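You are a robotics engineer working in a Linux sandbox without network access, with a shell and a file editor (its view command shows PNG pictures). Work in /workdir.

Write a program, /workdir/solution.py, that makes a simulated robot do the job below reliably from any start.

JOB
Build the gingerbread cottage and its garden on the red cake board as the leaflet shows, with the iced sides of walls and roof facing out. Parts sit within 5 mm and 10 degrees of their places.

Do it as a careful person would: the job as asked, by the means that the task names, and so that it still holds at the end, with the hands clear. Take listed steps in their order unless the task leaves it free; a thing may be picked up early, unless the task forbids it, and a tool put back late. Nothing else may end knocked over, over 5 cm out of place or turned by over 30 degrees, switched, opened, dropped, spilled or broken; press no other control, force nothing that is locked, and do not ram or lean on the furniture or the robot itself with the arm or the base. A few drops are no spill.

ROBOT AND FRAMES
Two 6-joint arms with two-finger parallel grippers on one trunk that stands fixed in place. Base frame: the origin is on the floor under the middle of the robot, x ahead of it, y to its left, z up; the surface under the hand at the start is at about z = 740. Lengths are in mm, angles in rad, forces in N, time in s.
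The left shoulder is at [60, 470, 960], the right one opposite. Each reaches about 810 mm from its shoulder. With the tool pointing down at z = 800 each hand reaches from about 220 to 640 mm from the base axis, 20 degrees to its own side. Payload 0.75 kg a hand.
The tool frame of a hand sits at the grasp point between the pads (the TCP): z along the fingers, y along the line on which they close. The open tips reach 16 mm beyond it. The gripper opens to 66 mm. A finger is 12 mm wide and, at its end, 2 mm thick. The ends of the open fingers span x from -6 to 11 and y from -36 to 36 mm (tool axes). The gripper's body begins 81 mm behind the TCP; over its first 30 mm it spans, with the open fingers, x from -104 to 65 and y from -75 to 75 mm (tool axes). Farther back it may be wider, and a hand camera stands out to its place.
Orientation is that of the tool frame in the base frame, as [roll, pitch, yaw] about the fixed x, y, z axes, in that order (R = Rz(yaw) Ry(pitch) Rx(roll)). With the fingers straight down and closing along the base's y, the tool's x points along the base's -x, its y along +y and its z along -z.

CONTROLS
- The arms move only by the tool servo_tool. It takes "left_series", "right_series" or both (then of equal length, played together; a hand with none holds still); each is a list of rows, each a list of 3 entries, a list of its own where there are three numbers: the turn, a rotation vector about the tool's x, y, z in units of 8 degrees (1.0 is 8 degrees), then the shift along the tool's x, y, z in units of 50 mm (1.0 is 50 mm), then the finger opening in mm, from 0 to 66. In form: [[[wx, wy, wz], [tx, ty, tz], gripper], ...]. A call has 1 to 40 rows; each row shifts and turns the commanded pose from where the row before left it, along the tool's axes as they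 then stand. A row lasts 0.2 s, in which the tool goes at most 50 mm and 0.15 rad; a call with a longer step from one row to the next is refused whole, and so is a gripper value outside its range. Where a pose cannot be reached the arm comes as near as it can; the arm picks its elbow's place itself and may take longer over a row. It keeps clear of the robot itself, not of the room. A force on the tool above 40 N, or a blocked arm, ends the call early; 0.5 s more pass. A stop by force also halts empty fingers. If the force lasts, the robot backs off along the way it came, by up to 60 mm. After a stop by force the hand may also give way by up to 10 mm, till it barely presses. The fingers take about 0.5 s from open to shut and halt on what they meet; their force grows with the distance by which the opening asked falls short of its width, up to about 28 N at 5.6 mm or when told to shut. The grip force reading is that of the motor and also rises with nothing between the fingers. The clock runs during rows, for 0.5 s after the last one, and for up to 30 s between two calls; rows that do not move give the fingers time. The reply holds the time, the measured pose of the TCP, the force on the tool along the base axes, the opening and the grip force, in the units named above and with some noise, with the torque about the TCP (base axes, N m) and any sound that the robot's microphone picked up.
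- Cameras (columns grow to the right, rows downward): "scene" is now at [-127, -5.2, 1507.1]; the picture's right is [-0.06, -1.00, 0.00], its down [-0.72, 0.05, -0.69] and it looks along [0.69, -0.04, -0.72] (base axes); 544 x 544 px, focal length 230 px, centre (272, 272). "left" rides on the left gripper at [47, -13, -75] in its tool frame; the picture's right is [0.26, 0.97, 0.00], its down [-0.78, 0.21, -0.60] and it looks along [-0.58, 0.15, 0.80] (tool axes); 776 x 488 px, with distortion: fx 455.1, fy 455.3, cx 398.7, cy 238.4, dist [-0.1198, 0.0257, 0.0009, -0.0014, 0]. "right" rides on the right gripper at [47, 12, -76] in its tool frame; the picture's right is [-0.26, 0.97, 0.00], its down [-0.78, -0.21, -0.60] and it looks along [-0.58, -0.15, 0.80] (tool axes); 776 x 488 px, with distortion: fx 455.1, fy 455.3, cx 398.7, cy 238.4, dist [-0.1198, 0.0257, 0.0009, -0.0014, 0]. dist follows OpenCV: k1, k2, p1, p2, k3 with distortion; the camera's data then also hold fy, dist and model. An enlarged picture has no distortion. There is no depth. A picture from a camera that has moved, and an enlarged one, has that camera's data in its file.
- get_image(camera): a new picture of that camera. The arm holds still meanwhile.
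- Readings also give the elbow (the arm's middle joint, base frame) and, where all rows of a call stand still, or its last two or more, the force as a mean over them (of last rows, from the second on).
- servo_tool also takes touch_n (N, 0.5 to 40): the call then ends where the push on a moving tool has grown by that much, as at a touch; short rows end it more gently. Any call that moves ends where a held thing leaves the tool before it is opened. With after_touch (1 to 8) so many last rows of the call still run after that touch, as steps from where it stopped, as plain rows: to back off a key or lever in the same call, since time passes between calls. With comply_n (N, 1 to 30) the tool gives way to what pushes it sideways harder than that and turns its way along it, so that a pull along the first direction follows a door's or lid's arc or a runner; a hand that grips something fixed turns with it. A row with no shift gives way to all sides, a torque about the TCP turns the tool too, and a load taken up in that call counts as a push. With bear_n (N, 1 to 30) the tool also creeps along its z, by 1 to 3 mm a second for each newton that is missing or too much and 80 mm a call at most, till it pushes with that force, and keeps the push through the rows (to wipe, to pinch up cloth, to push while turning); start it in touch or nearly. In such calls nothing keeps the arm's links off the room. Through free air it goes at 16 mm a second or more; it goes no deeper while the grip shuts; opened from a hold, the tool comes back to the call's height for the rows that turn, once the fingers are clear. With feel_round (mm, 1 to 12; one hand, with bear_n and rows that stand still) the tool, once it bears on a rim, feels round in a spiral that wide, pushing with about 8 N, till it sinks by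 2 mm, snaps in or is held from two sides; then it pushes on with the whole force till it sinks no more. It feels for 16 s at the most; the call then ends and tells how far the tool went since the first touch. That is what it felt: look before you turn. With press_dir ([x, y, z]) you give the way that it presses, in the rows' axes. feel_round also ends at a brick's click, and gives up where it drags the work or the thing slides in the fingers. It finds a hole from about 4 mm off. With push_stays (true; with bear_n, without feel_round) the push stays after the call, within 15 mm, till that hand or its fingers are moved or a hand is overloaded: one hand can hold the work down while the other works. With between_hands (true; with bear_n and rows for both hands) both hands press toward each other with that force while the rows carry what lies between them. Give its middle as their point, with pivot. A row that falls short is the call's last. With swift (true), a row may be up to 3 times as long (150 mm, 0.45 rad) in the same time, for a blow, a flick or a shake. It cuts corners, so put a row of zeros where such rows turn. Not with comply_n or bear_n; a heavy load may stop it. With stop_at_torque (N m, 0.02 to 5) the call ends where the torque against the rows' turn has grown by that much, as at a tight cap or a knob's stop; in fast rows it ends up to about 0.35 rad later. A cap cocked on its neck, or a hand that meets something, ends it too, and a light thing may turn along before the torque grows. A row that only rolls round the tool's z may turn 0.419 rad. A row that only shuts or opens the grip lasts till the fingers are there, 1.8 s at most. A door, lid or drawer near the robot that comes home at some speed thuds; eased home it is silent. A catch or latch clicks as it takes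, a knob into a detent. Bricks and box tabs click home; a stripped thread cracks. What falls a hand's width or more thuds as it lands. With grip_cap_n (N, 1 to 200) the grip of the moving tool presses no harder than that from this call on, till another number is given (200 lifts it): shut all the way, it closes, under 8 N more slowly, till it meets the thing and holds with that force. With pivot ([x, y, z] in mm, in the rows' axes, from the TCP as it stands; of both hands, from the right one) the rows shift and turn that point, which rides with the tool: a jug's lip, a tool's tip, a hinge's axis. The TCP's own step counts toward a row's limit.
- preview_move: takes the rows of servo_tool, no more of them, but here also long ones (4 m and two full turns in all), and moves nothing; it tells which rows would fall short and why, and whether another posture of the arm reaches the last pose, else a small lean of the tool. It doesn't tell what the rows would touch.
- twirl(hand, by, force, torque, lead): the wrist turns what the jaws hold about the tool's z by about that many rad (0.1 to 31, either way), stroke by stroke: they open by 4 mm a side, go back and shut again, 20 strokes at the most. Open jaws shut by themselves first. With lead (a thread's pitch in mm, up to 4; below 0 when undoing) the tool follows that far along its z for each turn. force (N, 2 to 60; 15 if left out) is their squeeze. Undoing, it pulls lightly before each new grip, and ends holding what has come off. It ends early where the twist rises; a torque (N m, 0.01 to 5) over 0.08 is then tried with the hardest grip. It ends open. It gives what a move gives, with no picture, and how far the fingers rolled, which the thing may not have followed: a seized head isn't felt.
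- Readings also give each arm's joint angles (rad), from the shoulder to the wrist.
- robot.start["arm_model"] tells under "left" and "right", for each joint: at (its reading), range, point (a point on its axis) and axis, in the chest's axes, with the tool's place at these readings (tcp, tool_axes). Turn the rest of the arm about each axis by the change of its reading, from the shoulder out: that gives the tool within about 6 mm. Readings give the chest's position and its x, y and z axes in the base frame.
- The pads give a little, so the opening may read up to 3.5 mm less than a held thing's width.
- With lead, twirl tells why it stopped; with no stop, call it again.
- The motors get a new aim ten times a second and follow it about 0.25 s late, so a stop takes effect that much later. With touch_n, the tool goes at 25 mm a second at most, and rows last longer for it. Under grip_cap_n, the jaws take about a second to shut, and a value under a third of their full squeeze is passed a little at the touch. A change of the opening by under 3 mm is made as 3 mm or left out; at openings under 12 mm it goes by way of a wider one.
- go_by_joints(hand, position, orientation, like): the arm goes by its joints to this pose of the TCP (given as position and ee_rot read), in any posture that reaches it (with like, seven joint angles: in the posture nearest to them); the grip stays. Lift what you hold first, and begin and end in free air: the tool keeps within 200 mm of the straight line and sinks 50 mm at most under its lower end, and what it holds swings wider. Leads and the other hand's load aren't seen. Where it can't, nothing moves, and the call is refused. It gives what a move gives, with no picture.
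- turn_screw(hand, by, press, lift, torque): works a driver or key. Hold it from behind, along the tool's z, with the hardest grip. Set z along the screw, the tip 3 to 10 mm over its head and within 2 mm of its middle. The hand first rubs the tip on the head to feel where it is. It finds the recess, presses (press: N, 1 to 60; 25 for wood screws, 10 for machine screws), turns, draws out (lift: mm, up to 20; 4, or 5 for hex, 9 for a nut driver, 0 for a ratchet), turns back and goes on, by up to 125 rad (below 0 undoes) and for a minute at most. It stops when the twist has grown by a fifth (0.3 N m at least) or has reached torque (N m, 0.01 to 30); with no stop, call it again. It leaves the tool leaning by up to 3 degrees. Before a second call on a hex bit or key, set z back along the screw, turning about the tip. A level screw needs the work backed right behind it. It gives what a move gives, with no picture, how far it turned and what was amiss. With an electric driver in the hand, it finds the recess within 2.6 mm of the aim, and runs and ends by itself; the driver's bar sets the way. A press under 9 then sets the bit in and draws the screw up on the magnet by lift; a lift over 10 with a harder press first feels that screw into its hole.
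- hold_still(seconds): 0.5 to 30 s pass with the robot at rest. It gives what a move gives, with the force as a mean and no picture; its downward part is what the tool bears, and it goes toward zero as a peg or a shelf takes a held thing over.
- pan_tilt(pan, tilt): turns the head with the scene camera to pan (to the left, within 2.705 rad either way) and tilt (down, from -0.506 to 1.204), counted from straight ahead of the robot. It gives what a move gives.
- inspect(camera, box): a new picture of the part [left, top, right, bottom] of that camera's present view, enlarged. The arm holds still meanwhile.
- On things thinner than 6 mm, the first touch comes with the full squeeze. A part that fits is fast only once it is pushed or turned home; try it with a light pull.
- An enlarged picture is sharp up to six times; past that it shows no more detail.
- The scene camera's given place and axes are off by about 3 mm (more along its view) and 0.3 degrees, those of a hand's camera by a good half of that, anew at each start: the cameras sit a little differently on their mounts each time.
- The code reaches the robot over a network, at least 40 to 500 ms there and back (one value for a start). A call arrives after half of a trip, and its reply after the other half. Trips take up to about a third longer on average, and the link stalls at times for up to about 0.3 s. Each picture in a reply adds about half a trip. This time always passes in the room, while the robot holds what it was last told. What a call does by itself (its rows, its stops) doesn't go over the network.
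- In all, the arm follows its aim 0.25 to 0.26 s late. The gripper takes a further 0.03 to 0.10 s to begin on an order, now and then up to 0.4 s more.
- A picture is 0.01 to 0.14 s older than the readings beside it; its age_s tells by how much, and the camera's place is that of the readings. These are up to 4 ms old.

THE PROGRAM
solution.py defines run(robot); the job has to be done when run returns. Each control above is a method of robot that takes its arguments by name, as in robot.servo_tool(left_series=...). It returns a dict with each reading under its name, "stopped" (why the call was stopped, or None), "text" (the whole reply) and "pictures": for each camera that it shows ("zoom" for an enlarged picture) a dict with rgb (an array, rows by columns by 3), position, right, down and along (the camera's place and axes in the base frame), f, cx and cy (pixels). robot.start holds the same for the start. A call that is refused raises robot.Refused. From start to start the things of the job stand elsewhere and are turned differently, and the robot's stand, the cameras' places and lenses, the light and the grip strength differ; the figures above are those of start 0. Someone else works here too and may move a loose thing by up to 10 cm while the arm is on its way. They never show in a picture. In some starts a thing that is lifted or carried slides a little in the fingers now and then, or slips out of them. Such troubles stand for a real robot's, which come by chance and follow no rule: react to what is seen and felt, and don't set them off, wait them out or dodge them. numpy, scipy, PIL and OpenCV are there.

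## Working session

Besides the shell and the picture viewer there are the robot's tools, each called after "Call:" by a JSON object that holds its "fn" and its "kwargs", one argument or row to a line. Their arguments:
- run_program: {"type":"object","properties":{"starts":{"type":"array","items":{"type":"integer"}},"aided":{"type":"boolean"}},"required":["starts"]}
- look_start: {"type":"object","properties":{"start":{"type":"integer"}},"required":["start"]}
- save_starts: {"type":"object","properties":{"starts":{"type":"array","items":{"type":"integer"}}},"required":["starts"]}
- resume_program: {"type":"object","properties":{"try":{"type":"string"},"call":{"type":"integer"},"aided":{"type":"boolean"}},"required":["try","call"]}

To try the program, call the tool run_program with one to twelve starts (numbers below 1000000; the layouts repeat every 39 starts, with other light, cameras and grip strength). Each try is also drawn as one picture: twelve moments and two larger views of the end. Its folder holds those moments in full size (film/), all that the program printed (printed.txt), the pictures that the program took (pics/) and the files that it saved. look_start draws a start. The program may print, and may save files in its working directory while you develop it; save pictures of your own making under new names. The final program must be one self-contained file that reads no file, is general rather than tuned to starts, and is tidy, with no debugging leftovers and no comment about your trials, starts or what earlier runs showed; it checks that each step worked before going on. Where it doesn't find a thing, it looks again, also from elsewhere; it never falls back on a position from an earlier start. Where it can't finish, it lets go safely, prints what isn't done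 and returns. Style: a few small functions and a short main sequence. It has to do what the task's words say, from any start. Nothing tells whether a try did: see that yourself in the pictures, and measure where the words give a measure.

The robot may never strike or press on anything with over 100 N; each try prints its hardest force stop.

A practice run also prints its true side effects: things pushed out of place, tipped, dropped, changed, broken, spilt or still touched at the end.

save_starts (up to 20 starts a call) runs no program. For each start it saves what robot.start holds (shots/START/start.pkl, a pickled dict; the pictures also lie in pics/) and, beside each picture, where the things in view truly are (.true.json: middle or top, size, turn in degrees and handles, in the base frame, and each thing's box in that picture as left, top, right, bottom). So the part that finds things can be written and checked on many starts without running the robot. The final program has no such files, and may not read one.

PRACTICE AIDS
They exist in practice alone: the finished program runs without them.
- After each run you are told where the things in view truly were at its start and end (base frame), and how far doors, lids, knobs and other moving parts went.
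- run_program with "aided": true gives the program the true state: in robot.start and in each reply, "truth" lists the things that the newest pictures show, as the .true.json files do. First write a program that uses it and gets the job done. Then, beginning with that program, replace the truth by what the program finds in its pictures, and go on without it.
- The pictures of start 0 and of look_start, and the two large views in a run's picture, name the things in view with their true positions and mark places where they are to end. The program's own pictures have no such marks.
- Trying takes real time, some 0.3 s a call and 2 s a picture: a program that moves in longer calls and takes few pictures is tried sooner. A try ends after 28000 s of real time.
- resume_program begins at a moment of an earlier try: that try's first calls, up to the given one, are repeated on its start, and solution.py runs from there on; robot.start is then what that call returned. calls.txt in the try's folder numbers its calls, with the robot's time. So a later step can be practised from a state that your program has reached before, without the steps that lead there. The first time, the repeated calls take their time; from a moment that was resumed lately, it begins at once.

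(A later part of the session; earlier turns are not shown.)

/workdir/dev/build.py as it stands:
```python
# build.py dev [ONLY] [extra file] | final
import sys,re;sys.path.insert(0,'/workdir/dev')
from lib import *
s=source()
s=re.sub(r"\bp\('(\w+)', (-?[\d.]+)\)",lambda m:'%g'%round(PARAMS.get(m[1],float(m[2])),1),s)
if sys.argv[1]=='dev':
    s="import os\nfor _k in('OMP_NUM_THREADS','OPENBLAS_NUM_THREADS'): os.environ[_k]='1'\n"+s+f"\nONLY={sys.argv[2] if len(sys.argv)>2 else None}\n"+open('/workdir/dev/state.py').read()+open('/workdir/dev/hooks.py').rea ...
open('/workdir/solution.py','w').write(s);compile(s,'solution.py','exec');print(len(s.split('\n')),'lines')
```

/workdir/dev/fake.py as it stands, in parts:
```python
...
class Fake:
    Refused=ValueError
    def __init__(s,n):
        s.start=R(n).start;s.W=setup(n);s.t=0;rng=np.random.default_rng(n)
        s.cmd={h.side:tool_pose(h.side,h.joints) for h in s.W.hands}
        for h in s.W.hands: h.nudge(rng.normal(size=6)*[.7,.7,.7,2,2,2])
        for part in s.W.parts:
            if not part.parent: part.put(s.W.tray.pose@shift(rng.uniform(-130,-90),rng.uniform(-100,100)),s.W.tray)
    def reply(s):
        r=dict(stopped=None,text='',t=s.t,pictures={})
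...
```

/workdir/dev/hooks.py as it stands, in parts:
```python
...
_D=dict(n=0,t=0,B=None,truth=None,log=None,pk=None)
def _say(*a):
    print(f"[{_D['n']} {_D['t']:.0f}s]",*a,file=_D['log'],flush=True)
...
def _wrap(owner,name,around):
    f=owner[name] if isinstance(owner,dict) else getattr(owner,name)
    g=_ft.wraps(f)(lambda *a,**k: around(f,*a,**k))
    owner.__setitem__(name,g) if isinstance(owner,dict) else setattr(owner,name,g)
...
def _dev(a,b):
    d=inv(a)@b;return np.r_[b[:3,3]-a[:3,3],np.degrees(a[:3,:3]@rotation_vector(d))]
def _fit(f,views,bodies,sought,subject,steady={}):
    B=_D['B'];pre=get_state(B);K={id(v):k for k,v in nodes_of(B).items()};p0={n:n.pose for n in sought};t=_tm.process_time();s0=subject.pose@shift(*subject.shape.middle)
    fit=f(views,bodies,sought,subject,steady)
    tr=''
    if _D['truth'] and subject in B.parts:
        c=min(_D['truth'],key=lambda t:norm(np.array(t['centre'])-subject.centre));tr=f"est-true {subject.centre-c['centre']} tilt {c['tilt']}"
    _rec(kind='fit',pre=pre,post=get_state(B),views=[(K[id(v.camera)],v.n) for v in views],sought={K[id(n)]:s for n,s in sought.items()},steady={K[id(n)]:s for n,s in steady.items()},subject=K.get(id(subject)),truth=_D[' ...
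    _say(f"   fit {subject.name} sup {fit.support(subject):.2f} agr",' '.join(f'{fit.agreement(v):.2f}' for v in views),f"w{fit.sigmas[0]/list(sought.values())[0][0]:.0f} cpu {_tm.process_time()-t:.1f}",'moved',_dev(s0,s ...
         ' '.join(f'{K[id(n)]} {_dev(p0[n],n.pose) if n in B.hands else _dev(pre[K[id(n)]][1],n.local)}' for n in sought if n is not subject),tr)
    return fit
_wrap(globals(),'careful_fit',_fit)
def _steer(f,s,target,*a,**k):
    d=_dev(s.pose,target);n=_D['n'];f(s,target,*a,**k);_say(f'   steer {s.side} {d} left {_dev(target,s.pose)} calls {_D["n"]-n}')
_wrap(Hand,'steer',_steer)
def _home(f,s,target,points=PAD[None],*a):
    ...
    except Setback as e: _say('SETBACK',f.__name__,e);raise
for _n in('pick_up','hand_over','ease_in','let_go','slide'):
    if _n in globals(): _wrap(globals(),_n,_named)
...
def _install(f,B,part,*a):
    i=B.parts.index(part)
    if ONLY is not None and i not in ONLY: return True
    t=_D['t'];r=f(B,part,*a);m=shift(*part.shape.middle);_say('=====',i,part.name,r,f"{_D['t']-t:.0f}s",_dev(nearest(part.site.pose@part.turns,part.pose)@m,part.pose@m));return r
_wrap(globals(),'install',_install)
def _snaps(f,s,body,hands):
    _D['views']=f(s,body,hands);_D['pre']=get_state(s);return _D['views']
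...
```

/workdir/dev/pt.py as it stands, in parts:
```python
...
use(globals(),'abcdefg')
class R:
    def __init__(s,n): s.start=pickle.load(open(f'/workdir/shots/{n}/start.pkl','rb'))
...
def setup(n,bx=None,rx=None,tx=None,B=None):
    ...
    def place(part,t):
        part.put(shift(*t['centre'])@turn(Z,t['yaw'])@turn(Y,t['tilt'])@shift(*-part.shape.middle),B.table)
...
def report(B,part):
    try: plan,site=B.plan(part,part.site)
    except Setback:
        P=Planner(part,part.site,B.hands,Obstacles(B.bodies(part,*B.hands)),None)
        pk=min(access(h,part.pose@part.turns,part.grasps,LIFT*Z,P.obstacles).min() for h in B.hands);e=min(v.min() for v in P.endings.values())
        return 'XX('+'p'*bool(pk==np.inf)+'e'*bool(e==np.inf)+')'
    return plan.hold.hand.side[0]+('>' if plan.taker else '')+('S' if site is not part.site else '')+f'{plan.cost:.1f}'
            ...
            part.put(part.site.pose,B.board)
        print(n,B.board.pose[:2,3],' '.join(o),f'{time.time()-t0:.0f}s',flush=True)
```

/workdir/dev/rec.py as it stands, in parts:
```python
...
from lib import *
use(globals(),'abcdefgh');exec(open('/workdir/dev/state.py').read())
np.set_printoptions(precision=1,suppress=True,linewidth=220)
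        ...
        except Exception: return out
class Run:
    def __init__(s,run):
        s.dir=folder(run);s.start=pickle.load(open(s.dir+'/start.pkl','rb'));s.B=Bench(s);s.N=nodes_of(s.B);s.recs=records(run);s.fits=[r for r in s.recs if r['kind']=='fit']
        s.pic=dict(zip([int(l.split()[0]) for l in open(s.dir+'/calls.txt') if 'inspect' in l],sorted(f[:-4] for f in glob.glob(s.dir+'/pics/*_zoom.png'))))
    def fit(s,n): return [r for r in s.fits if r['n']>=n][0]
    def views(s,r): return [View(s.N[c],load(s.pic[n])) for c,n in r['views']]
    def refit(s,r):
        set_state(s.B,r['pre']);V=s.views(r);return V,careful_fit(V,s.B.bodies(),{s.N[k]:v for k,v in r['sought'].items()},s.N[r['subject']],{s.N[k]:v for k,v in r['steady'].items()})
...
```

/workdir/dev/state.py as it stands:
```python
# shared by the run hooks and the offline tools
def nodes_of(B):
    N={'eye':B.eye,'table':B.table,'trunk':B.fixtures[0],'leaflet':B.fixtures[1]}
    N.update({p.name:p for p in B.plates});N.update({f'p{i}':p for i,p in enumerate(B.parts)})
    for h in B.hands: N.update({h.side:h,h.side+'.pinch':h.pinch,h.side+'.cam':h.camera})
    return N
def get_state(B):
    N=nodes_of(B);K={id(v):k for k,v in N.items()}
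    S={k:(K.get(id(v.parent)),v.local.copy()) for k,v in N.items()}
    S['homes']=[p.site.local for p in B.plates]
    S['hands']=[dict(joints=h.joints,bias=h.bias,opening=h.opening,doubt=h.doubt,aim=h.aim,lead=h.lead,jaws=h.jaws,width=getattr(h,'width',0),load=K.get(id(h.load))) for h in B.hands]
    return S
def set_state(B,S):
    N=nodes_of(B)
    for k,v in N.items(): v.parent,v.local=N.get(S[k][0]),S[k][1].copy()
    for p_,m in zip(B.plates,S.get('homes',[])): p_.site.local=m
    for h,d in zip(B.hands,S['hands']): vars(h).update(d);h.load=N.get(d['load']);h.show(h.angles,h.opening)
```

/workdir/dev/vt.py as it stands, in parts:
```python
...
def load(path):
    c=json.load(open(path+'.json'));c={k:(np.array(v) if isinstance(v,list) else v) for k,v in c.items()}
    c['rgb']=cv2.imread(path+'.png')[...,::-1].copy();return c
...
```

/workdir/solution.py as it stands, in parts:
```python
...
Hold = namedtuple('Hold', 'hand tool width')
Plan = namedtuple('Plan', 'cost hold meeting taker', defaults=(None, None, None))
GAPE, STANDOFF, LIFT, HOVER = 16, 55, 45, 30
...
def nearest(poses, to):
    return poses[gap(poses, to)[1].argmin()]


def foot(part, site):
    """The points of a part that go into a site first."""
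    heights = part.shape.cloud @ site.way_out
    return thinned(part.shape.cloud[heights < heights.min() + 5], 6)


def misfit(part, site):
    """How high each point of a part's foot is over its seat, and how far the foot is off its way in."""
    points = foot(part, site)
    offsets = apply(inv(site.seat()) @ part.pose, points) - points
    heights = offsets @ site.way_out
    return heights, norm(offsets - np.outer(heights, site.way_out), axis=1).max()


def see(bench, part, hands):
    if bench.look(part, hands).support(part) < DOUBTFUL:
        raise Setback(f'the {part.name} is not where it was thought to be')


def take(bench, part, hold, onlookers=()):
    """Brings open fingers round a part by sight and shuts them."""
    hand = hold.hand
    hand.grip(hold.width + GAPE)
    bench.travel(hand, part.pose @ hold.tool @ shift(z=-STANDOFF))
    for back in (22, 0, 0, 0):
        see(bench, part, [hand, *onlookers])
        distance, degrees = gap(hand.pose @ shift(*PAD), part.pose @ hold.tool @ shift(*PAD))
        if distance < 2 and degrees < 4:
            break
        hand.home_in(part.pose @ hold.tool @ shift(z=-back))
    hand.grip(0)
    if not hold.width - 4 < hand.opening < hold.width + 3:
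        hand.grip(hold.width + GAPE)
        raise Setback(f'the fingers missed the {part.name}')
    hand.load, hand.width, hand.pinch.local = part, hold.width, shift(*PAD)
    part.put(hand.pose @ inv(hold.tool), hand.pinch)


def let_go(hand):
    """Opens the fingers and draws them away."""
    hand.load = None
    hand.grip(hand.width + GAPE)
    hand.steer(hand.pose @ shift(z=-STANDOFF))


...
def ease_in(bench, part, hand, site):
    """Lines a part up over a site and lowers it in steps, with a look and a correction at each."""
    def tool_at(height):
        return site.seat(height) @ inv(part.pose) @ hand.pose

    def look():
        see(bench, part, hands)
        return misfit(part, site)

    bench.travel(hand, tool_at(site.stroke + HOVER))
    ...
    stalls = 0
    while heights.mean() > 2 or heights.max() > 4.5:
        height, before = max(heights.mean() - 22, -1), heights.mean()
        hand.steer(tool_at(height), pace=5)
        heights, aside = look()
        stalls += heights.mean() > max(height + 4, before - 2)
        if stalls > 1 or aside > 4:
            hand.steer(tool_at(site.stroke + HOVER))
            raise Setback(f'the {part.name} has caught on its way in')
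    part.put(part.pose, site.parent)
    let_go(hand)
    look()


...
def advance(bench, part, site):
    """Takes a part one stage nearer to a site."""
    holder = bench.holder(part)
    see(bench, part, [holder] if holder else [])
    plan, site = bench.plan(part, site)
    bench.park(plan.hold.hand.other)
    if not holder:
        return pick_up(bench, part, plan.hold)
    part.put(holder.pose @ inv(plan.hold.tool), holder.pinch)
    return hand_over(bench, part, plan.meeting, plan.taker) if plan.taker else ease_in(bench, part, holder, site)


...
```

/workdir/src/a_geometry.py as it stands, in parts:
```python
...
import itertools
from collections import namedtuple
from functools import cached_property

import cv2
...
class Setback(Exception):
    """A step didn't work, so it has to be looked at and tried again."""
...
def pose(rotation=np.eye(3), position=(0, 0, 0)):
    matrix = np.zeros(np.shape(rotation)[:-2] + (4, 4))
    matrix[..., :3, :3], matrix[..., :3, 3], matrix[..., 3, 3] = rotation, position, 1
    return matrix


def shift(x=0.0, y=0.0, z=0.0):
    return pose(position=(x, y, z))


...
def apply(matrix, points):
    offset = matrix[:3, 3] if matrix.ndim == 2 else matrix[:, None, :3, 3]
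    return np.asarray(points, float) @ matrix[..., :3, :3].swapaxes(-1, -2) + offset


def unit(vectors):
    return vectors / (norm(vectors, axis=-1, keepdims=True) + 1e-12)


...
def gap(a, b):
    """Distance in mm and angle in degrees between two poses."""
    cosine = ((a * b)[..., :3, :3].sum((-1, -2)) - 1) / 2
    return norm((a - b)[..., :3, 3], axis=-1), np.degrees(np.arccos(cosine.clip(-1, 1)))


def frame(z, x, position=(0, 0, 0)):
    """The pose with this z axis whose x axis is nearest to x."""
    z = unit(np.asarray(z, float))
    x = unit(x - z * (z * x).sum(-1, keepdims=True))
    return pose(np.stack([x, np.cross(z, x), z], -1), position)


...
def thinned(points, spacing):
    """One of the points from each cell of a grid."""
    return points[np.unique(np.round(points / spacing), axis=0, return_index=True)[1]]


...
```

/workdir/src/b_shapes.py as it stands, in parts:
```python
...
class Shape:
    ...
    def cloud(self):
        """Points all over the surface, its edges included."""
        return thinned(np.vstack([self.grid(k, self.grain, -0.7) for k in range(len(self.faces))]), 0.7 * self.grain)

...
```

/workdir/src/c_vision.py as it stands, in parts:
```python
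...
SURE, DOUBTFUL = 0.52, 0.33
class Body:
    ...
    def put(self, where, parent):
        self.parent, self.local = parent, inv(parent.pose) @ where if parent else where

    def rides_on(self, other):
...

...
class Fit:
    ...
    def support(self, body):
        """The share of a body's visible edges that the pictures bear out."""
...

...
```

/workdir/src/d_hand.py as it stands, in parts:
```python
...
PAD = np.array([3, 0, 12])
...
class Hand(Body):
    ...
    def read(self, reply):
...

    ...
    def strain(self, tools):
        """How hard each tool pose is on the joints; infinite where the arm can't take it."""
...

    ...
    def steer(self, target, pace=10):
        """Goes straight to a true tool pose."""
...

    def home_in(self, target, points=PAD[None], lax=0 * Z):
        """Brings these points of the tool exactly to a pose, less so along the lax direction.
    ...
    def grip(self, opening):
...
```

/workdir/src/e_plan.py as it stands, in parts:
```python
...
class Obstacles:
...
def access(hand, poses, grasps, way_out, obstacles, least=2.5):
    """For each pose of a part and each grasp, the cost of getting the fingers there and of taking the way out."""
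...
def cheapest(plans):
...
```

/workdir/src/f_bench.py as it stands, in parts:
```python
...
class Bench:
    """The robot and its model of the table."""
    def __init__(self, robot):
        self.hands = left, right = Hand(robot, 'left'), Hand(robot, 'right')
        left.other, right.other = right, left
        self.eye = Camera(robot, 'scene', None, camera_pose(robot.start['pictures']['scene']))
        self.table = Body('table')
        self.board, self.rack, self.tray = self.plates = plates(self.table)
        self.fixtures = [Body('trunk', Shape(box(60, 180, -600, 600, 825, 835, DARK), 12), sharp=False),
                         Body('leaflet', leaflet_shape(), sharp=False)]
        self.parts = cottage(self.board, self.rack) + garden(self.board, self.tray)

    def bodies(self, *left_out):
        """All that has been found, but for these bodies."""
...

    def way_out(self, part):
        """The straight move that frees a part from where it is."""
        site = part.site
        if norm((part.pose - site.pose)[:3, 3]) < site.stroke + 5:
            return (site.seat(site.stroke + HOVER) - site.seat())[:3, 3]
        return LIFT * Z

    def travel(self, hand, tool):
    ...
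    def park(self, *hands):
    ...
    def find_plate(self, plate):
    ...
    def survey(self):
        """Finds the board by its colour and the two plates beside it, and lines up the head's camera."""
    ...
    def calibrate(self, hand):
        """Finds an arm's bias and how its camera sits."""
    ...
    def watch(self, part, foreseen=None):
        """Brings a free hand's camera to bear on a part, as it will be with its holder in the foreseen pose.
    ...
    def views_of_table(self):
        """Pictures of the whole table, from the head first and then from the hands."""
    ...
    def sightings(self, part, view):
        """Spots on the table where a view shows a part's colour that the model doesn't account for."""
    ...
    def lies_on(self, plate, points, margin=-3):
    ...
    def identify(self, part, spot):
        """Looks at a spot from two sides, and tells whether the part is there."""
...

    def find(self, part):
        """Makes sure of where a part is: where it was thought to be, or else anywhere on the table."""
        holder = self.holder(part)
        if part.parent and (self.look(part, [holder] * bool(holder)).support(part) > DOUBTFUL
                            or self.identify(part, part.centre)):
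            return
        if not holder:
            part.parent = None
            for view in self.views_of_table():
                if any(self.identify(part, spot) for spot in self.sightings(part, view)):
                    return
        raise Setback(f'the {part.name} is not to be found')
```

```bash
cd /workdir && python - <<'E'
s=open('src/a_geometry.py').read()
s=s.replace("from collections import namedtuple\n","from collections import namedtuple\nfrom contextlib import suppress\n")
open('src/a_geometry.py','w').write(s)
s=open('src/f_bench.py').read()
a=s.index("    def find(self, part)")
s=s[:a]+'''    def find(self, part):
        """Makes sure of where a part is: where it was thought to be, or else anywhere on the table."""
        holders = [hand for hand in self.hands if hand.load is part]
        if part.parent:
            if self.look(part, holders).support(part) > DOUBTFUL:
                return
            if not holders:
                self.park(*self.hands)
                for plate in self.plates:
                    self.find_plate(plate)
            if self.identify(part, part.centre):
                return
        if not holders:
            part.parent = None
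            for view in self.views_of_table():
                if any(self.identify(part, spot) for spot in self.sightings(part, view)):
                    return
        raise Setback(f'the {part.name} is not to be found')
'''
s=s.replace('''    def way_out(self, part):''','''    def handle(self, plate, goal):
        """The best hold by which to slide a plate to a goal."""
        obstacles, grasps = Obstacles(self.bodies(plate, *self.hands)), plate.grasps
        costs = [access(hand, plate.pose[None], grasps, LIFT * Z, obstacles)[0] + hand.strain(goal @ grasps.tools)
                 for hand in self.hands]
        plan = cheapest(Plan(cost.min(), grasps.hold(hand, cost.argmin())) for hand, cost in zip(self.hands, costs))
        if not np.isfinite(plan.cost):
            raise Setback(f'no hold on the {plate.name}')
        return plan.hold

    def way_out(self, part):''')
s=s.replace("self.hands = left, right = Hand","self.troubles = Setback, robot.Refused\n        self.hands = left, right = Hand")
open('src/f_bench.py','w').write(s)
E
cat > src/g_skills.py <<'E'


# ---------------------------------------------------------------- skills

IN_REACH = 440


def foot(part, site):
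    """The points of a part that go into a site first."""
    heights = part.shape.cloud @ site.way_out
    return thinned(part.shape.cloud[heights < heights.min() + 5], 6)


def misfit(part, site):
    """How high each point of a part's foot is over its seat, and how far the foot is off its way in."""
    points = foot(part, site)
    offsets = apply(inv(upright_seat(part, site)) @ part.pose, points) - points
    heights = offsets @ site.way_out
    return heights, norm(offsets - np.outer(heights, site.way_out), axis=1).max()


def upright_seat(part, site, height=0):
    """The pose at this height over a seat; a round part keeps its turn about its own axis."""
    seat = site.seat(height)
    return frame(seat[:3, 2], part.pose[:3, 0], seat[:3, 3]) if part.is_round else seat


def is_seated(bench, part, site):
    middle = shift(*part.shape.middle)
    distances, degrees = gap(site.pose @ part.turns @ middle, part.pose @ middle)
    aligned = part.pose[2, 2] > 0.98 if part.is_round else degrees.min() < 8
    return not bench.holder(part) and distances.min() < 3.5 and aligned


def see(bench, part, hands):
    if bench.look(part, hands).support(part) < DOUBTFUL:
        raise Setback(f'the {part.name} is not where it was thought to be')


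def close_on(bench, part, hold, onlookers=()):
    """Brings open fingers round a part by sight and shuts them."""
    hand, play = hold.hand, min((hold.opening - hold.width) / 4, 2)
    hand.hold = hold
    hand.grip(hold.opening)
    bench.travel(hand, part.pose @ hold.tool @ shift(z=-STANDOFF))
    standoff = hand.pose
    try:
        for back in (22, *(14, 12) * (play < 2), 0, 0, 0):
            see(bench, part, [hand, *onlookers])
            distance, degrees = gap(hand.pose @ shift(*PAD), part.pose @ hold.tool @ shift(*PAD))
            if distance < play and degrees < 4:
                break
            hand.home_in(part.pose @ hold.tool @ shift(z=-back))
        hand.grip(0)
        if not hold.width - 4 < hand.opening < hold.width + 3:
            raise Setback(f'the fingers missed the {part.name}')
    except Setback:
        hand.grip(hold.opening)
        hand.steer(standoff)
        raise


def take(bench, part, hold, onlookers=()):
    close_on(bench, part, hold, onlookers)
    hand = hold.hand
    hand.load, hand.pinch.local = part, shift(*PAD)
    part.put(hand.pose @ inv(hold.tool), hand.pinch)


def let_go(hand):
    """Opens the fingers and draws them away."""
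    hand.load = None
    hand.grip(hand.hold.opening)
    hand.steer(hand.pose @ shift(z=-STANDOFF))


def pick_up(bench, part, hold):
    way_out, part.home = bench.way_out(part), (part.parent, part.local)
    take(bench, part, hold)
    hold.hand.steer(shift(*way_out) @ hold.hand.pose)


def hand_over(bench, part, meeting, hold):
    giver = hold.hand.other
    bench.travel(giver, meeting)
    see(bench, part, [giver])
    take(bench, part, hold, [giver])
    let_go(giver)


def ease_in(bench, part, hand, site):
    """Lines a part up over a site and lowers it in steps, with a look and a correction at each."""
    def tool_at(height):
        return upright_seat(part, site, height) @ inv(part.pose) @ hand.pose

    def look():
        see(bench, part, hands)
        return misfit(part, site)

    bench.travel(hand, tool_at(site.stroke + HOVER))
    hands, stalls = bench.watch(part, tool_at(site.stroke / 2)), 0
    try:
        heights, aside = look()
        for above in (12, 6, 4, 4, 4, 4, 4):
            points = apply(inv(hand.pose) @ part.pose, foot(part, site))
            hand.home_in(tool_at(site.stroke + above), points, site.pose[:3, :3] @ site.way_out)
            heights, aside = look()
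            if aside < site.play and heights.mean() < site.stroke + 8:
                break
        while heights.mean() > 2 or heights.max() > 4.5:
            height, before = max(heights.mean() - 22, -1), heights.mean()
            hand.steer(tool_at(height), pace=5)
            heights, aside = look()
            stalls += heights.mean() > min(height + 4, before - 2)
            if stalls > 2 or aside > 4:
                raise Setback(f'the {part.name} has caught on its way in')
    except Setback:
        hand.steer(tool_at(site.stroke + HOVER))
        raise
    part.put(part.pose, site.parent)
    let_go(hand)
    see(bench, part, hands)


def notice_losses(bench):
    """Fingers that have shut fully have lost their part. It is first looked for where it came from."""
    for hand in bench.hands:
        if hand.load and hand.opening < 1.5:
            if hand.load.rides_on(hand):
                hand.load.parent, hand.load.local = hand.load.home
            hand.load = None
            hand.steer(shift(z=30) @ hand.pose)


def advance(bench, part, site):
    """Takes a part one stage nearer to a site."""
    holder = bench.holder(part)
    plan, site = bench.plan(part, site)
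    bench.park(plan.hold.hand.other)
    if not holder:
        return pick_up(bench, part, plan.hold)
    part.put(holder.pose @ inv(plan.hold.tool), holder.pinch)
    return hand_over(bench, part, plan.meeting, plan.taker) if plan.taker else ease_in(bench, part, holder, site)


def install(bench, part, site):
    """Works on a part till it is seen to sit in a site."""
    for _ in range(25):
        try:
            notice_losses(bench)
            bench.find(part)
            if is_seated(bench, part, site):
                return
            advance(bench, part, site)
        except bench.troubles as trouble:
            print(f'Trying again: {trouble}.')
    raise Setback(f'the {part.name} could not be set in its place')


def drag(bench, plate, goal):
    hold = bench.handle(plate, goal)
    hand, give = hold.hand, 8 * unit((goal - plate.pose)[:3, 3])
    bench.park(hand.other)
    close_on(bench, plate, hold)
    start = hand.pose
    try:
        hand.steer(shift(*give) @ goal @ inv(plate.pose) @ start, pace=6)
        hand.steer(shift(*-give) @ hand.pose)
    finally:
        plate.local = shift(*(hand.pose - start)[:2, 3]) @ plate.local
        let_go(hand)


def slide(bench, plate, goal):
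    """Slides a plate over the table to a goal, once the loose parts in its way have been put up."""
    for _ in range(6):
        if gap(plate.pose, goal)[0] < 20:
            return
        ways = np.linspace(0, (goal - plate.pose)[:3, 3], 10)
        for part in bench.parts:
            if part.parent is bench.table and bench.lies_on(plate, part.centre - ways, margin=5).any():
                install(bench, part, next(filter(bench.is_free, part.stopovers), part.site))
        with suppress(*bench.troubles):
            drag(bench, plate, goal)
        bench.park(*bench.hands)
        bench.find_plate(plate)
    print(f'The {plate.name} would not slide to its place.')


def draw_near(bench, plate):
    slide(bench, plate, shift(min(IN_REACH - plate.pose[0, 3], 0)) @ plate.pose)


def push_back(bench, plate):
    slide(bench, plate, plate.site.pose)


def build(bench):
    """Follows the leaflet. The board and the rack are drawn near for the work and put back before its end."""
    def install_all(parts):
        for part in parts:
            install(bench, part, part.site)

    for part in bench.parts:
        with suppress(Setback):
            bench.find(part)
    draw_near(bench, bench.board)
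    install_all(bench.parts[:2])
    draw_near(bench, bench.rack)
    install_all(bench.parts[2:-2])
    push_back(bench, bench.rack)
    push_back(bench, bench.board)
    install_all(bench.parts[-2:])
    bench.park(*bench.hands)
    install_all(bench.parts)


def run(robot):
    bench = Bench(robot)
    try:
        bench.survey()
        for hand in bench.hands:
            bench.calibrate(hand)
        build(bench)
    except bench.troubles as trouble:
        print(f'Stopped: {trouble}.')
    bench.park(*bench.hands)
E
python - <<'E'
s=open('/workdir/dev/hooks.py').read()
s=s.replace("'let_go','slide')","'let_go','drag')")
s=s.replace("_dev(nearest(part.site.pose@part.turns,part.pose)@m,part.pose@m));return r","_dev(min(part.site.pose@part.turns,key=lambda a:gap(a,part.pose)[1])@m,part.pose@m));return r")
s=s.replace("_say('=====',i,part.name,r,","_say('=====' if _D['t']>t else '-----',i,part.name,")
s=s.replace("_wrap(globals(),'install',_install)","_wrap(globals(),'install',_install)\n_wrap(Bench,'find',_advance)")
s=s.replace("_wrap(globals(),'careful_fit',_fit)","""_wrap(globals(),'careful_fit',_fit)
def _fp(f,s,plate):
    r=f(s,plate);_say(f'plate {plate.name} at {plate.pose[:2,3]} off home {_dev(plate.site.pose,plate.pose)}');return r
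_wrap(Bench,'find_plate',_fp)""")
s=s.replace("if _D['truth'] and subject in B.parts:","if _D['truth'] and subject in B.parts and subject.parent:")
s=s.replace("list(sought.values())[0][0]:.0f}","list(sought.values())[0][0] if sought else 0:.0f}")
open('/workdir/dev/hooks.py','w').write(s)
s=open('/workdir/dev/state.py').read()
s=s.replace("width=getattr(h,'width',0),","hold=h.hold and tuple(h.hold[1:]),").replace("h.load=N.get(d['load']);","h.load=N.get(d['load']);h.hold=d.get('hold') and Hold(h,*d['hold']);")
open('/workdir/dev/state.py','w').write(s)
E
cd /workdir; cat > dev/pt2.py <<'E'
# planner on the sweets, with the board drawn near and all before them built
from pt import *
for n in eval(sys.argv[1]):
    t0=time.time();B=setup(n,440,440,eval(sys.argv[2]));o=[]
    for i,part in enumerate(B.parts):
        if part.parent and (i in (11,12) or i>14): o.append(part.name.split()[0][:4]+f'({np.degrees(np.arccos(part.pose[2,2])):.0f}):'+report(B,part))
        part.put(part.site.pose,B.board)
    print(n,B.tray.pose[:2,3],' '.join(o),f'{time.time()-t0:.0f}s',flush=True)
E
(python dev/pt2.py "range(0,20)" None > tmp/o1.txt 2>&1 & python dev/pt2.py "range(20,39)" None > tmp/o2.txt 2>&1; wait); cat tmp/o1.txt tmp/o2.txt
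```

```text
Traceback (most recent call last):
  File "/workdir/dev/pt2.py", line 4, in <module>
    t0=time.time();B=setup(n,440,440,eval(sys.argv[2]));o=[]
                     ~~~~~^^^^^^^^^^^^^^^^^^^^^^^^^^^^^
  File "/workdir/dev/pt.py", line 9, in setup
    B=B or Bench(R(n));L=LAY[n];b=L['board'].copy();b[:2,3]=np.round((b[:2,3]-[35,15])/50)*50+[35,15]
           ~~~~~^^^^^^
  File "src", line 1288, in __init__
AttributeError: 'R' object has no attribute 'Refused'
Traceback (most recent call last):
  File "/workdir/dev/pt2.py", line 4, in <module>
    t0=time.time();B=setup(n,440,440,eval(sys.argv[2]));o=[]
                     ~~~~~^^^^^^^^^^^^^^^^^^^^^^^^^^^^^
  File "/workdir/dev/pt.py", line 9, in setup
    B=B or Bench(R(n));L=LAY[n];b=L['board'].copy();b[:2,3]=np.round((b[:2,3]-[35,15])/50)*50+[35,15]
           ~~~~~^^^^^^
  File "src", line 1288, in __init__
AttributeError: 'R' object has no attribute 'Refused'
```

```bash
cd /workdir; sed -i 's/^class R:/class R:\n    Refused=KeyError/' dev/pt.py; sed -i 's/^class Run:/class Run:\n    Refused=KeyError/' dev/rec.py; (python dev/pt2.py "range(0,20)" None > tmp/o1.txt 2>&1 & python dev/pt2.py "range(20,39)" None > tmp/o2.txt 2>&1; wait); cat tmp/o1.txt tmp/o2.txt
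```

```text
/workdir/dev/pt2.py:6: RuntimeWarning: invalid value encountered in arccos
  if part.parent and (i in (11,12) or i>14): o.append(part.name.split()[0][:4]+f'({np.degrees(np.arccos(part.pose[2,2])):.0f}):'+report(B,part))
0 [ 575.38 -375.  ] loll(104):r0.8 loll(81):r>5.2 purp(nan):r0.7 purp(0):r0.7 15s
1 [ 525.38 -375.  ] loll(81):r>4.3 loll(100):r1.0 purp(0):r0.7 11s
2 [ 469.24 -376.94] loll(81):r0.6 loll(81):r0.6 purp(0):r0.7 13s
3 [ 480.6  -370.08] loll(81):r1.4 loll(106):r>4.8 purp(0):r0.6 12s
4 [ 475.38 -375.  ] loll(81):r>4.5 loll(79):r0.6 purp(nan):r0.7 12s
5 [ 572.5  -334.05] purp(0):r0.7 purp(0):r0.6 11s
6 [ 452.91 -418.77] loll(81):r0.6 loll(81):r1.0 purp(0):r0.7 11s
7 [ 525.38 -325.  ] loll(0):r0.5 loll(81):r0.9 purp(0):r0.7 12s
8 [ 528.09 -268.86] loll(81):r1.6 loll(84):r0.7 purp(0):r0.9 11s
9 [ 425.38 -225.  ] loll(81):r2.4 loll(0):r0.5 purp(0):r0.8 12s
10 [ 562.79 -234.07] loll(99):r>4.3 loll(81):r0.8 purp(0):r0.8 11s
11 [ 425.38 -425.  ] loll(101):XX(p) loll(81):r0.6 purp(0):r0.7 27s
12 [ 425.38 -275.  ] loll(81):r0.7 loll(81):r0.6 purp(0):r0.7 11s
13 [ 425.38 -375.  ] loll(81):r0.7 loll(81):r1.0 purp(0):r0.6 12s
14 [ 554.75 -336.09] loll(73):r1.2 loll(96):r>4.1 purp(nan):r0.6 purp(0):r0.6 16s
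15 [ 475.38 -375.  ] loll(67):r0.8 loll(81):r0.7 purp(0):r0.7 10s
16 [ 425.38 -425.  ] loll(81):r>4.6 loll(81):r0.9 purp(0):r0.7 12s
17 [ 425.38 -375.  ] loll(74):r0.7 loll(81):r0.6 purp(0):r0.7 12s
18 [ 406.68 -416.09] loll(81):r0.9 loll(81):r0.7 purp(nan):r0.7 10s
19 [ 457.38 -324.  ] loll(80):r0.8 loll(79):r0.9 purp(nan):r0.7 10s
20 [ 470.83 -236.92] loll(81):r0.8 loll(81):r0.7 purp(0):r0.8 11s
21 [ 425.38 -225.  ] loll(81):r1.1 loll(81):r1.9 purp(92):l>S4.3 33s
22 [ 485.68 -379.09] loll(110):r>4.3 loll(114):r>4.8 purp(0):r0.7 12s
23 [ 525.38 -375.  ] loll(81):r0.6 loll(81):r0.5 purp(0):r0.7 12s
/workdir/dev/pt2.py:6: RuntimeWarning: invalid value encountered in arccos
  if part.parent and (i in (11,12) or i>14): o.append(part.name.split()[0][:4]+f'({np.degrees(np.arccos(part.pose[2,2])):.0f}):'+report(B,part))
24 [ 486.09 -332.86] loll(0):r0.5 loll(81):r0.6 purp(nan):r0.7 14s
25 [ 525.38 -425.  ] loll(85):r1.0 loll(81):r1.8 purp(92):XX(p) 26s
26 [ 525.75 -280.11] loll(81):r0.6 loll(78):r0.6 purp(92):XX() 38s
27 [ 468.09 -233.86] loll(67):r1.1 loll(81):r0.8 purp(0):r0.8 11s
28 [ 425.38 -275.  ] loll(81):r1.5 loll(81):r1.3 purp(0):r0.6 11s
29 [ 525.38 -325.  ] loll(81):r>4.4 loll(81):r0.7 purp(153):r>5.0 9s
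30 [ 525.38 -375.  ] loll(0):r0.5 loll(81):r0.6 purp(0):r0.6 13s
31 [ 459.72 -434.67] loll(81):r1.0 loll(81):r0.8 purp(0):r0.7 13s
32 [ 523.51 -276.55] loll(81):r0.8 loll(81):r0.6 purp(0):r0.7 11s
33 [ 475.38 -375.  ] loll(81):r1.1 loll(81):r0.5 purp(0):r0.6 11s
34 [ 575.38 -375.  ] loll(98):r>4.2 loll(100):r0.7 purp(92):XX(p) purp(0):r0.7 29s
35 [ 425.38 -375.  ] loll(81):r0.8 loll(81):r0.7 purp(0):r0.7 12s
36 [ 425.38 -425.  ] loll(74):r0.6 loll(81):r0.6 purp(0):r0.7 11s
37 [ 432.02 -385.27] loll(77):r0.7 loll(81):r0.6 purp(0):r0.6 12s
38 [ 399.6  -222.08] loll(81):l>4.7 loll(81):r0.9 purp(0):r0.8 10s
```

```bash
cd /workdir; sed -i 's/Refused=ValueError/Refused=ZeroDivisionError/' dev/fake.py; python dev/build.py dev None && timeout 560 python dev/fake.py 0; grep -E "=====|plan|identify|SETBACK|!!|plate |Error|File|END" tmp/fake/dev.log | cut -c1-170 | head -90
```

```text
1870 lines
The board would not slide to its place.
Stopped: the side wall could not be set in its place.
[4 7s] plate board at [585. -85.] off home [585. -85. 752.  -0.   0.  -0.]
[5 7s] plate rack at [573.8 212. ] off home [573.8 212.  752.    0.   -0.    3. ]
[6 7s] plate tray at [ 575.4 -375. ] off home [ 575.4 -375.   752.    -0.    -0.    -0. ]
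[29 28s] identify lollipop True at [ 432.  -261.9  756. ] tilt 104 on table cpu 3.5 
[34 42s] identify lollipop True at [ 719.9 -409.   758.9] tilt 81 on table cpu 3.7 
[41 52s] identify purple gumdrop True at [ 573. -359.  762.] tilt 0 on tray cpu 7.3 
[46 64s] identify purple gumdrop True at [ 614.  -336.   761.9] tilt 0 on tray cpu 5.9 
[51 77s] identify yellow gumdrop True at [ 474.7 -439.9  761.8] tilt 1 on tray cpu 7.8 
[56 88s] identify yellow gumdrop True at [ 479.7 -468.3  761.7] tilt 1 on tray cpu 6.5 
[89 141s] SETBACK drag the fingers missed the board
[91 149s] plate board at [585. -85.] off home [-0. -0. -0.  0.  0.  0.]
[123 204s] SETBACK drag the fingers missed the board
[125 211s] plate board at [585. -85.] off home [-0. -0. -0.  0.  0.  0.]
[157 266s] SETBACK drag the fingers missed the board
[159 273s] plate board at [585. -85.] off home [-0.  0. -0.  0.  0.  0.]
[191 328s] SETBACK drag the fingers missed the board
[193 336s] plate board at [585. -85.] off home [-0. -0. -0.  0.  0.  0.]
[225 391s] SETBACK drag the fingers missed the board
[227 398s] plate board at [585. -85.] off home [-0. -0. -0.  0.  0.  0.]
[259 453s] SETBACK drag the fingers missed the board
[261 460s] plate board at [585. -85.] off home [-0. -0. -0.  0.  0. -0.]
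[262 460s] plan side wall right cost 4.5 pad [54.1  0.  44.3] w 6.0   cpu 1.0
[296 514s] plan side wall right cost 0.1 pad [57.3 -1.5 20.6] w 6.0   cpu 0.0
[362 609s] plan side wall right cost 2.6 pad [56.1  0.  26.6] w 6.0   cpu 0.2
[393 650s] plan side wall right cost 0.0 pad [62.3  3.3 30.7] w 6.0   cpu 0.0
[463 752s] plate board at [585. -85.] off home [-0. -0. -0.  0.  0.  0.]
[464 752s] plate rack at [573.9 212.1] off home [ 0.  0. -0.  0. -0. -0.]
[465 752s] plate tray at [ 575.3 -375. ] off home [ 0. -0. -0. -0.  0. -0.]
[469 757s] identify side wall True at [627.8 -43.6 778.2] tilt 1 on board cpu 6.5 
[469 757s] plan side wall right cost 2.6 pad [56.1  0.  26.6] w 6.0   cpu 0.3
[501 794s] plan side wall right cost 0.0 pad [67.1  2.3 31.7] w 6.0   cpu 0.0
[568 883s] plan side wall right cost 2.6 pad [56.1  0.  26.6] w 6.0   cpu 0.3
[600 923s] plan side wall right cost 0.0 pad [64.3  2.4 25.6] w 6.0   cpu 0.0
[667 1013s] plan side wall right cost 2.6 pad [56.1  0.  26.6] w 6.0   cpu 0.3
[699 1056s] plan side wall right cost 0.1 pad [65.2  2.6 28.8] w 6.0   cpu 0.0
[770 1147s] plan side wall right cost 2.7 pad [56.1  0.  26.6] w 6.0   cpu 0.2
[802 1189s] plan side wall right cost 0.0 pad [66.9  2.6 31.2] w 6.0   cpu 0.0
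[869 1280s] plan side wall right cost 2.6 pad [56.1  0.  26.6] w 6.0   cpu 0.2
[901 1323s] plan side wall right cost 0.0 pad [67.   2.1 32. ] w 6.0   cpu 0.0
[968 1412s] plan side wall right cost 2.6 pad [56.1  0.  26.6] w 6.0   cpu 0.2
[1000 1453s] plan side wall right cost 0.0 pad [61.3  3.2 29.9] w 6.0   cpu 0.0
[1067 1543s] plan side wall right cost 2.6 pad [56.1  0.  26.6] w 6.0   cpu 0.2
[1099 1586s] plan side wall right cost 0.0 pad [66.7  2.2 31.8] w 6.0   cpu 0.0
[1166 1677s] plan side wall right cost 2.6 pad [56.1  0.  26.6] w 6.0   cpu 0.2
[1198 1720s] plan side wall right cost 0.0 pad [66.9  2.2 32.1] w 6.0   cpu 0.0
[1269 1810s] plan side wall right cost 2.7 pad [56.1  0.  26.6] w 6.0   cpu 0.2
[1301 1853s] plan side wall right cost 0.1 pad [62.1  2.6 30.3] w 6.0   cpu 0.0
[1368 1944s] plan side wall right cost 2.6 pad [56.1  0.  26.6] w 6.0   cpu 0.2
[1400 1986s] plan side wall right cost 0.0 pad [62.8  2.5 30.6] w 6.0   cpu 0.0
[1467 2076s] plan side wall right cost 2.6 pad [56.1  0.  26.6] w 6.0   cpu 0.2
[1498 2121s] END cpu 134.829859552
```

```bash
cd /workdir; awk '/drag board/{k++} k==1' tmp/fake/dev.log | cut -c1-220 | head -24; awk '/ease_in/{k++} k==1' tmp/fake/dev.log | cut -c1-200 | head -50
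```

```text
[56 88s] drag board
[58 94s]    travel right to [478.4 -84.9 824. ] z [ -0.   0. -10.] left [0. 0. 0. 0. 0. 0.] q [  7.   9.   9.   0.  14. -24.] bias [ 0.9  0.6 -0.4 -2.5 -1.3  0.2] cpu 0.3
[60 94s]    fit board sup 0.99 agr 0.98 0.98 w1 cpu 0.2 moved [-0. -0. -0. -0. -0. -0.] right [ 0.3 -0.  -0.  -0.   0.1  0. ] 
[61 96s]    steer right [ -0.4   0.  -33.   -0.   -0.1  -0.1] left [ -4.3  -1.3 -10.   -0.8   0.8  -0. ] calls 1
[65 105s]    home right left [ -5.   -3.5 -16.6  -1.    1.5   0.4] calls 5
[67 105s]    fit board sup 0.99 agr 0.97 0.98 w1 cpu 0.2 moved [-0. -0.  0. -0.  0. -0.] right [-0.  0.  0. -0. -0.  0.] 
[68 106s]    steer right [ 4.7  3.3 -5.5  1.1 -1.5 -0.4] left [-0.3 -1.9 -1.7 -0.3  0.  -0.6] calls 1
[72 113s]    home right left [ -4.   -4.8 -16.8  -1.4   1.2  -0.4] calls 5
[74 113s]    fit board sup 0.99 agr 0.97 0.98 w1 cpu 0.2 moved [-0.  0.  0. -0.  0. -0.] right [-0. -0.  0.  0. -0.  0.] 
[75 116s]    steer right [ 3.8  4.5 16.8  1.4 -1.2  0.3] left [ 2.7  2.8 15.2  1.1 -0.9  0.4] calls 1
[79 124s]    home right left [ 3.9  3.7 17.   1.1 -1.2  0.4] calls 5
[81 124s]    fit board sup 0.99 agr 0.97 0.98 w1 cpu 0.2 moved [ 0.  0. -0.  0.  0. -0.] right [ 0.  0.  0.  0.  0. -0.] 
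[82 126s]    steer right [ -3.7  -3.4 -17.   -1.1   1.2  -0.4] left [ -4.5  -4.2 -17.1  -1.3   1.2  -0.5] calls 1
[86 135s]    home right left [ -4.6  -4.2 -16.7  -1.1   1.2  -0.4] calls 5
[87 137s]    shut right 56.39587151377619
[89 141s]    steer right [ 4.4  4.  71.7  1.2 -1.2  0.4] left [ 4.1  3.  18.5  1.4 -1.4  0.5] calls 1
[89 141s] SETBACK drag the fingers missed the board
[90 149s]    travel right to [ 300. -470. 1010.] z [ -0.  -0. -10.] left [-0.6  0.  -5.2 -0.1  1.1 -0.2] q [-0. -4. 21.  0. 14.  0.] bias [ 0.9  0.7 -0.6 -2.5 -1.1  0.1] cpu 0.4
[91 149s]    fit board sup 0.99 agr 0.98 w1 cpu 0.1 moved [-0.  0.  0.  0.  0.  0.]  
[91 149s] plate board at [585. -85.] off home [-0. -0. -0.  0.  0.  0.]
[296 514s] ease_in side wall right site
[297 522s]    travel right to [564.9 -38.8 820.4] z [ 9.  0. -5.] left [ -1.9  -2.  -16.9  -1.2   0.9   0.2] q [  9.  10.  11. -13.   8.  18.] bias [ 0.9  0.6 -0.4 -2.6 -1.3  0.1] cpu 0.8
[298 529s]    travel left to [653.6 170.2 996.3] z [ 5. -8. -4.] left [ 0.1  0.1  0.   0.  -0.   0. ] q [ 3.  6. 12. 13.  7. 22.] bias [ 0.1 -0.1  0.4  0.2 -1.   0.7] cpu 0.1
[301 529s]    fit side wall sup 0.99 agr 0.96 0.99 0.98 w1 cpu 0.3 moved [ 0.7 -2.3 -2.6  0.6 -0.3  0.1] left [-0.2  0.1 -0.1 -0.   0.   0. ] right [ 0.1 -0.2  0.   0.   0.  -0.1] right.pinch [ 2.1 -2
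[301 529s]       misfit h 18.5 max 19.2 aside 4.9
[305 536s]    home right left [ -3.6  -4.5 -19.3  -0.3   1.1   0.3] calls 4
[308 536s]    fit side wall sup 0.98 agr 0.96 0.99 0.98 w1 cpu 0.3 moved [ 0.  -0.1 -0.2  0.1  0.1  0. ] left [-0. -0.  0.  0.  0.  0.] right [-0.1  0.  -0.   0.   0.   0. ] right.pinch [ 0.  -0.2  0.
[308 536s]       misfit h 1.6 max 2.9 aside 6.1
[309 539s]    steer right [ 3.   4.8 12.1  0.2 -1.1 -0.3] left [ 1.3  6.  18.2  0.9 -1.   0.5] calls 1
[313 548s]    home right left [ 3.   4.2 18.9  1.  -0.9  0.2] calls 5
[316 548s]    fit side wall sup 0.99 agr 0.96 0.99 0.98 w1 cpu 0.3 moved [-0. -0.  0. -0. -0. -0.] left [ 0.  0.  0.  0. -0. -0.] right [-0.  0.  0. -0. -0.  0.] right.pinch [-0. -0. -0.  0.  0.  0.] 
[316 548s]       misfit h 34.0 max 35.0 aside 5.2
[317 550s]    steer right [ -2.5  -3.4 -19.9  -1.    0.9  -0.2] left [ -1.8  -2.5 -16.1  -0.6   0.7  -0.2] calls 1
[321 559s]    home right left [ -3.8  -4.5 -19.5  -1.2   1.1  -0. ] calls 5
[324 559s]    fit side wall sup 0.98 agr 0.96 0.99 0.98 w1 cpu 0.3 moved [ 0.  0.  0. -0. -0.  0.] left [ 0.  0. -0. -0.  0.  0.] right [ 0. -0.  0. -0. -0. -0.] right.pinch [ 0.  0.  0. -0. -0. -0.] 
[324 559s]       misfit h -6.5 max -5.1 aside 5.9
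[325 561s]    steer right [ 3.1  3.8 18.3  1.3 -1.1 -0. ] left [ 3.   5.2 21.   1.7 -1.3 -0. ] calls 1
[329 570s]    home right left [ 2.9  3.8 18.9  1.5 -0.9 -0.2] calls 5
[332 570s]    fit side wall sup 0.99 agr 0.96 0.99 0.98 w1 cpu 0.3 moved [-0. -0. -0.  0.  0. -0.] left [ 0.  0. -0. -0.  0. -0.] right [-0. -0. -0.  0.  0.  0.] right.pinch [-0. -0. -0.  0.  0.  0.] 
[332 570s]       misfit h 31.9 max 32.9 aside 5.0
[333 573s]    steer right [ -2.4  -3.2 -18.   -1.5   0.8   0.2] left [ -2.9  -4.9 -19.3  -1.9   1.1   0.3] calls 1
[337 582s]    home right left [ -3.7  -4.5 -19.4  -1.7   1.1   0.2] calls 5
[340 582s]    fit side wall sup 0.98 agr 0.96 0.99 0.98 w1 cpu 0.3 moved [ 0.  0. -0. -0. -0.  0.] left [ 0. -0.  0.  0. -0. -0.] right [ 0.  0.  0. -0. -0.  0.] right.pinch [ 0.  0.  0. -0.  0.  0.] 
[340 582s]       misfit h -6.4 max -5.0 aside 6.0
[341 584s]    steer right [ 3.1  3.8 18.2  1.7 -1.1 -0.2] left [ 2.6  4.  19.3  1.8 -1.1 -0.2] calls 1
[345 593s]    home right left [ 3.1  3.9 19.   1.7 -0.9 -0.2] calls 5
[348 593s]    fit side wall sup 0.99 agr 0.96 0.99 0.98 w1 cpu 0.3 moved [-0.  -0.1  0.  -0.   0.  -0. ] left [ 0.  0. -0. -0.  0. -0.] right [-0. -0. -0. -0.  0.  0.] right.pinch [-0. -0. -0.  0.  0.
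[348 593s]       misfit h 32.0 max 33.1 aside 5.2
[349 596s]    steer right [ -2.6  -3.3 -18.   -1.7   0.9   0.3] left [ -3.   -4.2 -18.9  -1.9   1.    0.4] calls 1
[353 605s]    home right left [ -3.5  -4.6 -19.6  -1.6   1.    0.2] calls 5
[356 605s]    fit side wall sup 0.98 agr 0.96 0.99 0.98 w1 cpu 0.3 moved [ 0.   0.1 -0.  -0.  -0.   0. ] left [ 0. -0. -0. -0.  0.  0.] right [ 0.  0.  0. -0.  0. -0.] right.pinch [ 0.  0.  0. -0. -0.
[356 605s]       misfit h -6.6 max -5.4 aside 5.9
[356 605s] let_go right
[358 609s]    steer right [-46.5   0.   29.4  -0.    0.    0. ] left [-0.3  3.8 15.2  1.4 -0.8 -0. ] calls 1
[361 609s]    fit side wall sup 0.98 agr 0.96 0.99 0.98 w1 cpu 0.3 moved [-0. -0. -0. -0. -0.  0.] left [ 0. -0.  0.  0.  0. -0.] right [ 0.  -0.  -0.1 -0.   0.   0. ] 
[362 609s]    fit side wall sup 0.66 agr 0.96 w1 cpu 0.1 moved [ 0.1  0.1  0.1 -0.1 -0.  -0.2]  
[362 609s] plan side wall right cost 2.6 pad [56.1  0.  26.6] w 6.0   cpu 0.2
[363 616s]    travel left to [ 300.  470. 1010.] z [ -0.  -0. -10.] left [-0. -0. -0. -0.  0.  0.] q [-0. -4. 21. -0. 14. -0.] bias [ 0.1 -0.1  0.5  0.2 -1.1  0.8] cpu 0.1
[363 616s] pick_up side wall
[365 616s]    fit side wall sup 0.97 agr 0.97 0.99 w1 cpu 0.2 moved [-0.1 -0.  -0.   0.1  0.   0.2] right [-0.  0.  0. -0.  0. -0.] 
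[366 619s]    steer right [ 29.8  -7.  -30.4  -2.8  -0.6   0.1] left [  2.6  -4.9 -13.3  -1.1   0.6  -0.1] calls 1
[370 627s]    home right left [  0.4  -8.4 -17.1  -1.6   1.3  -0.6] calls 5
[372 627s]    fit side wall sup 0.96 agr 0.97 0.98 w1 cpu 0.2 moved [ 0.2 -0.  -0.1  0.   0.1  0. ] right [ 0. -0. -0. -0. -0.  0.] 
[373 629s]    steer right [18.4  7.8  5.6  1.6 -1.1  0.6] left [ 0.8  1.3  1.7  0.3 -0.1  0. ] calls 1
[377 635s]    home right left [ 3.6 -4.4  0.6  0.4  2.2 -0.1] calls 5
[379 635s]    fit side wall sup 0.97 agr 0.96 0.98 w1 cpu 0.2 moved [ 0.  -0.   0.1 -0.   0.1 -0. ] right [-0. -0.  0.  0.  0.  0.] 
[383 640s]    home right left [ 3.5 -4.4  0.5  0.1  2.2  0.3] calls 4
[385 640s]    fit side wall sup 0.97 agr 0.96 0.98 w1 cpu 0.2 moved [-0. -0. -0.  0.  0.  0.] right [-0. -0.  0. -0.  0.  0.] 
[389 645s]    home right left [ 3.5 -4.4  0.5  0.1  2.2  0.3] calls 4
[390 647s]    shut right 6.049199750839147
```

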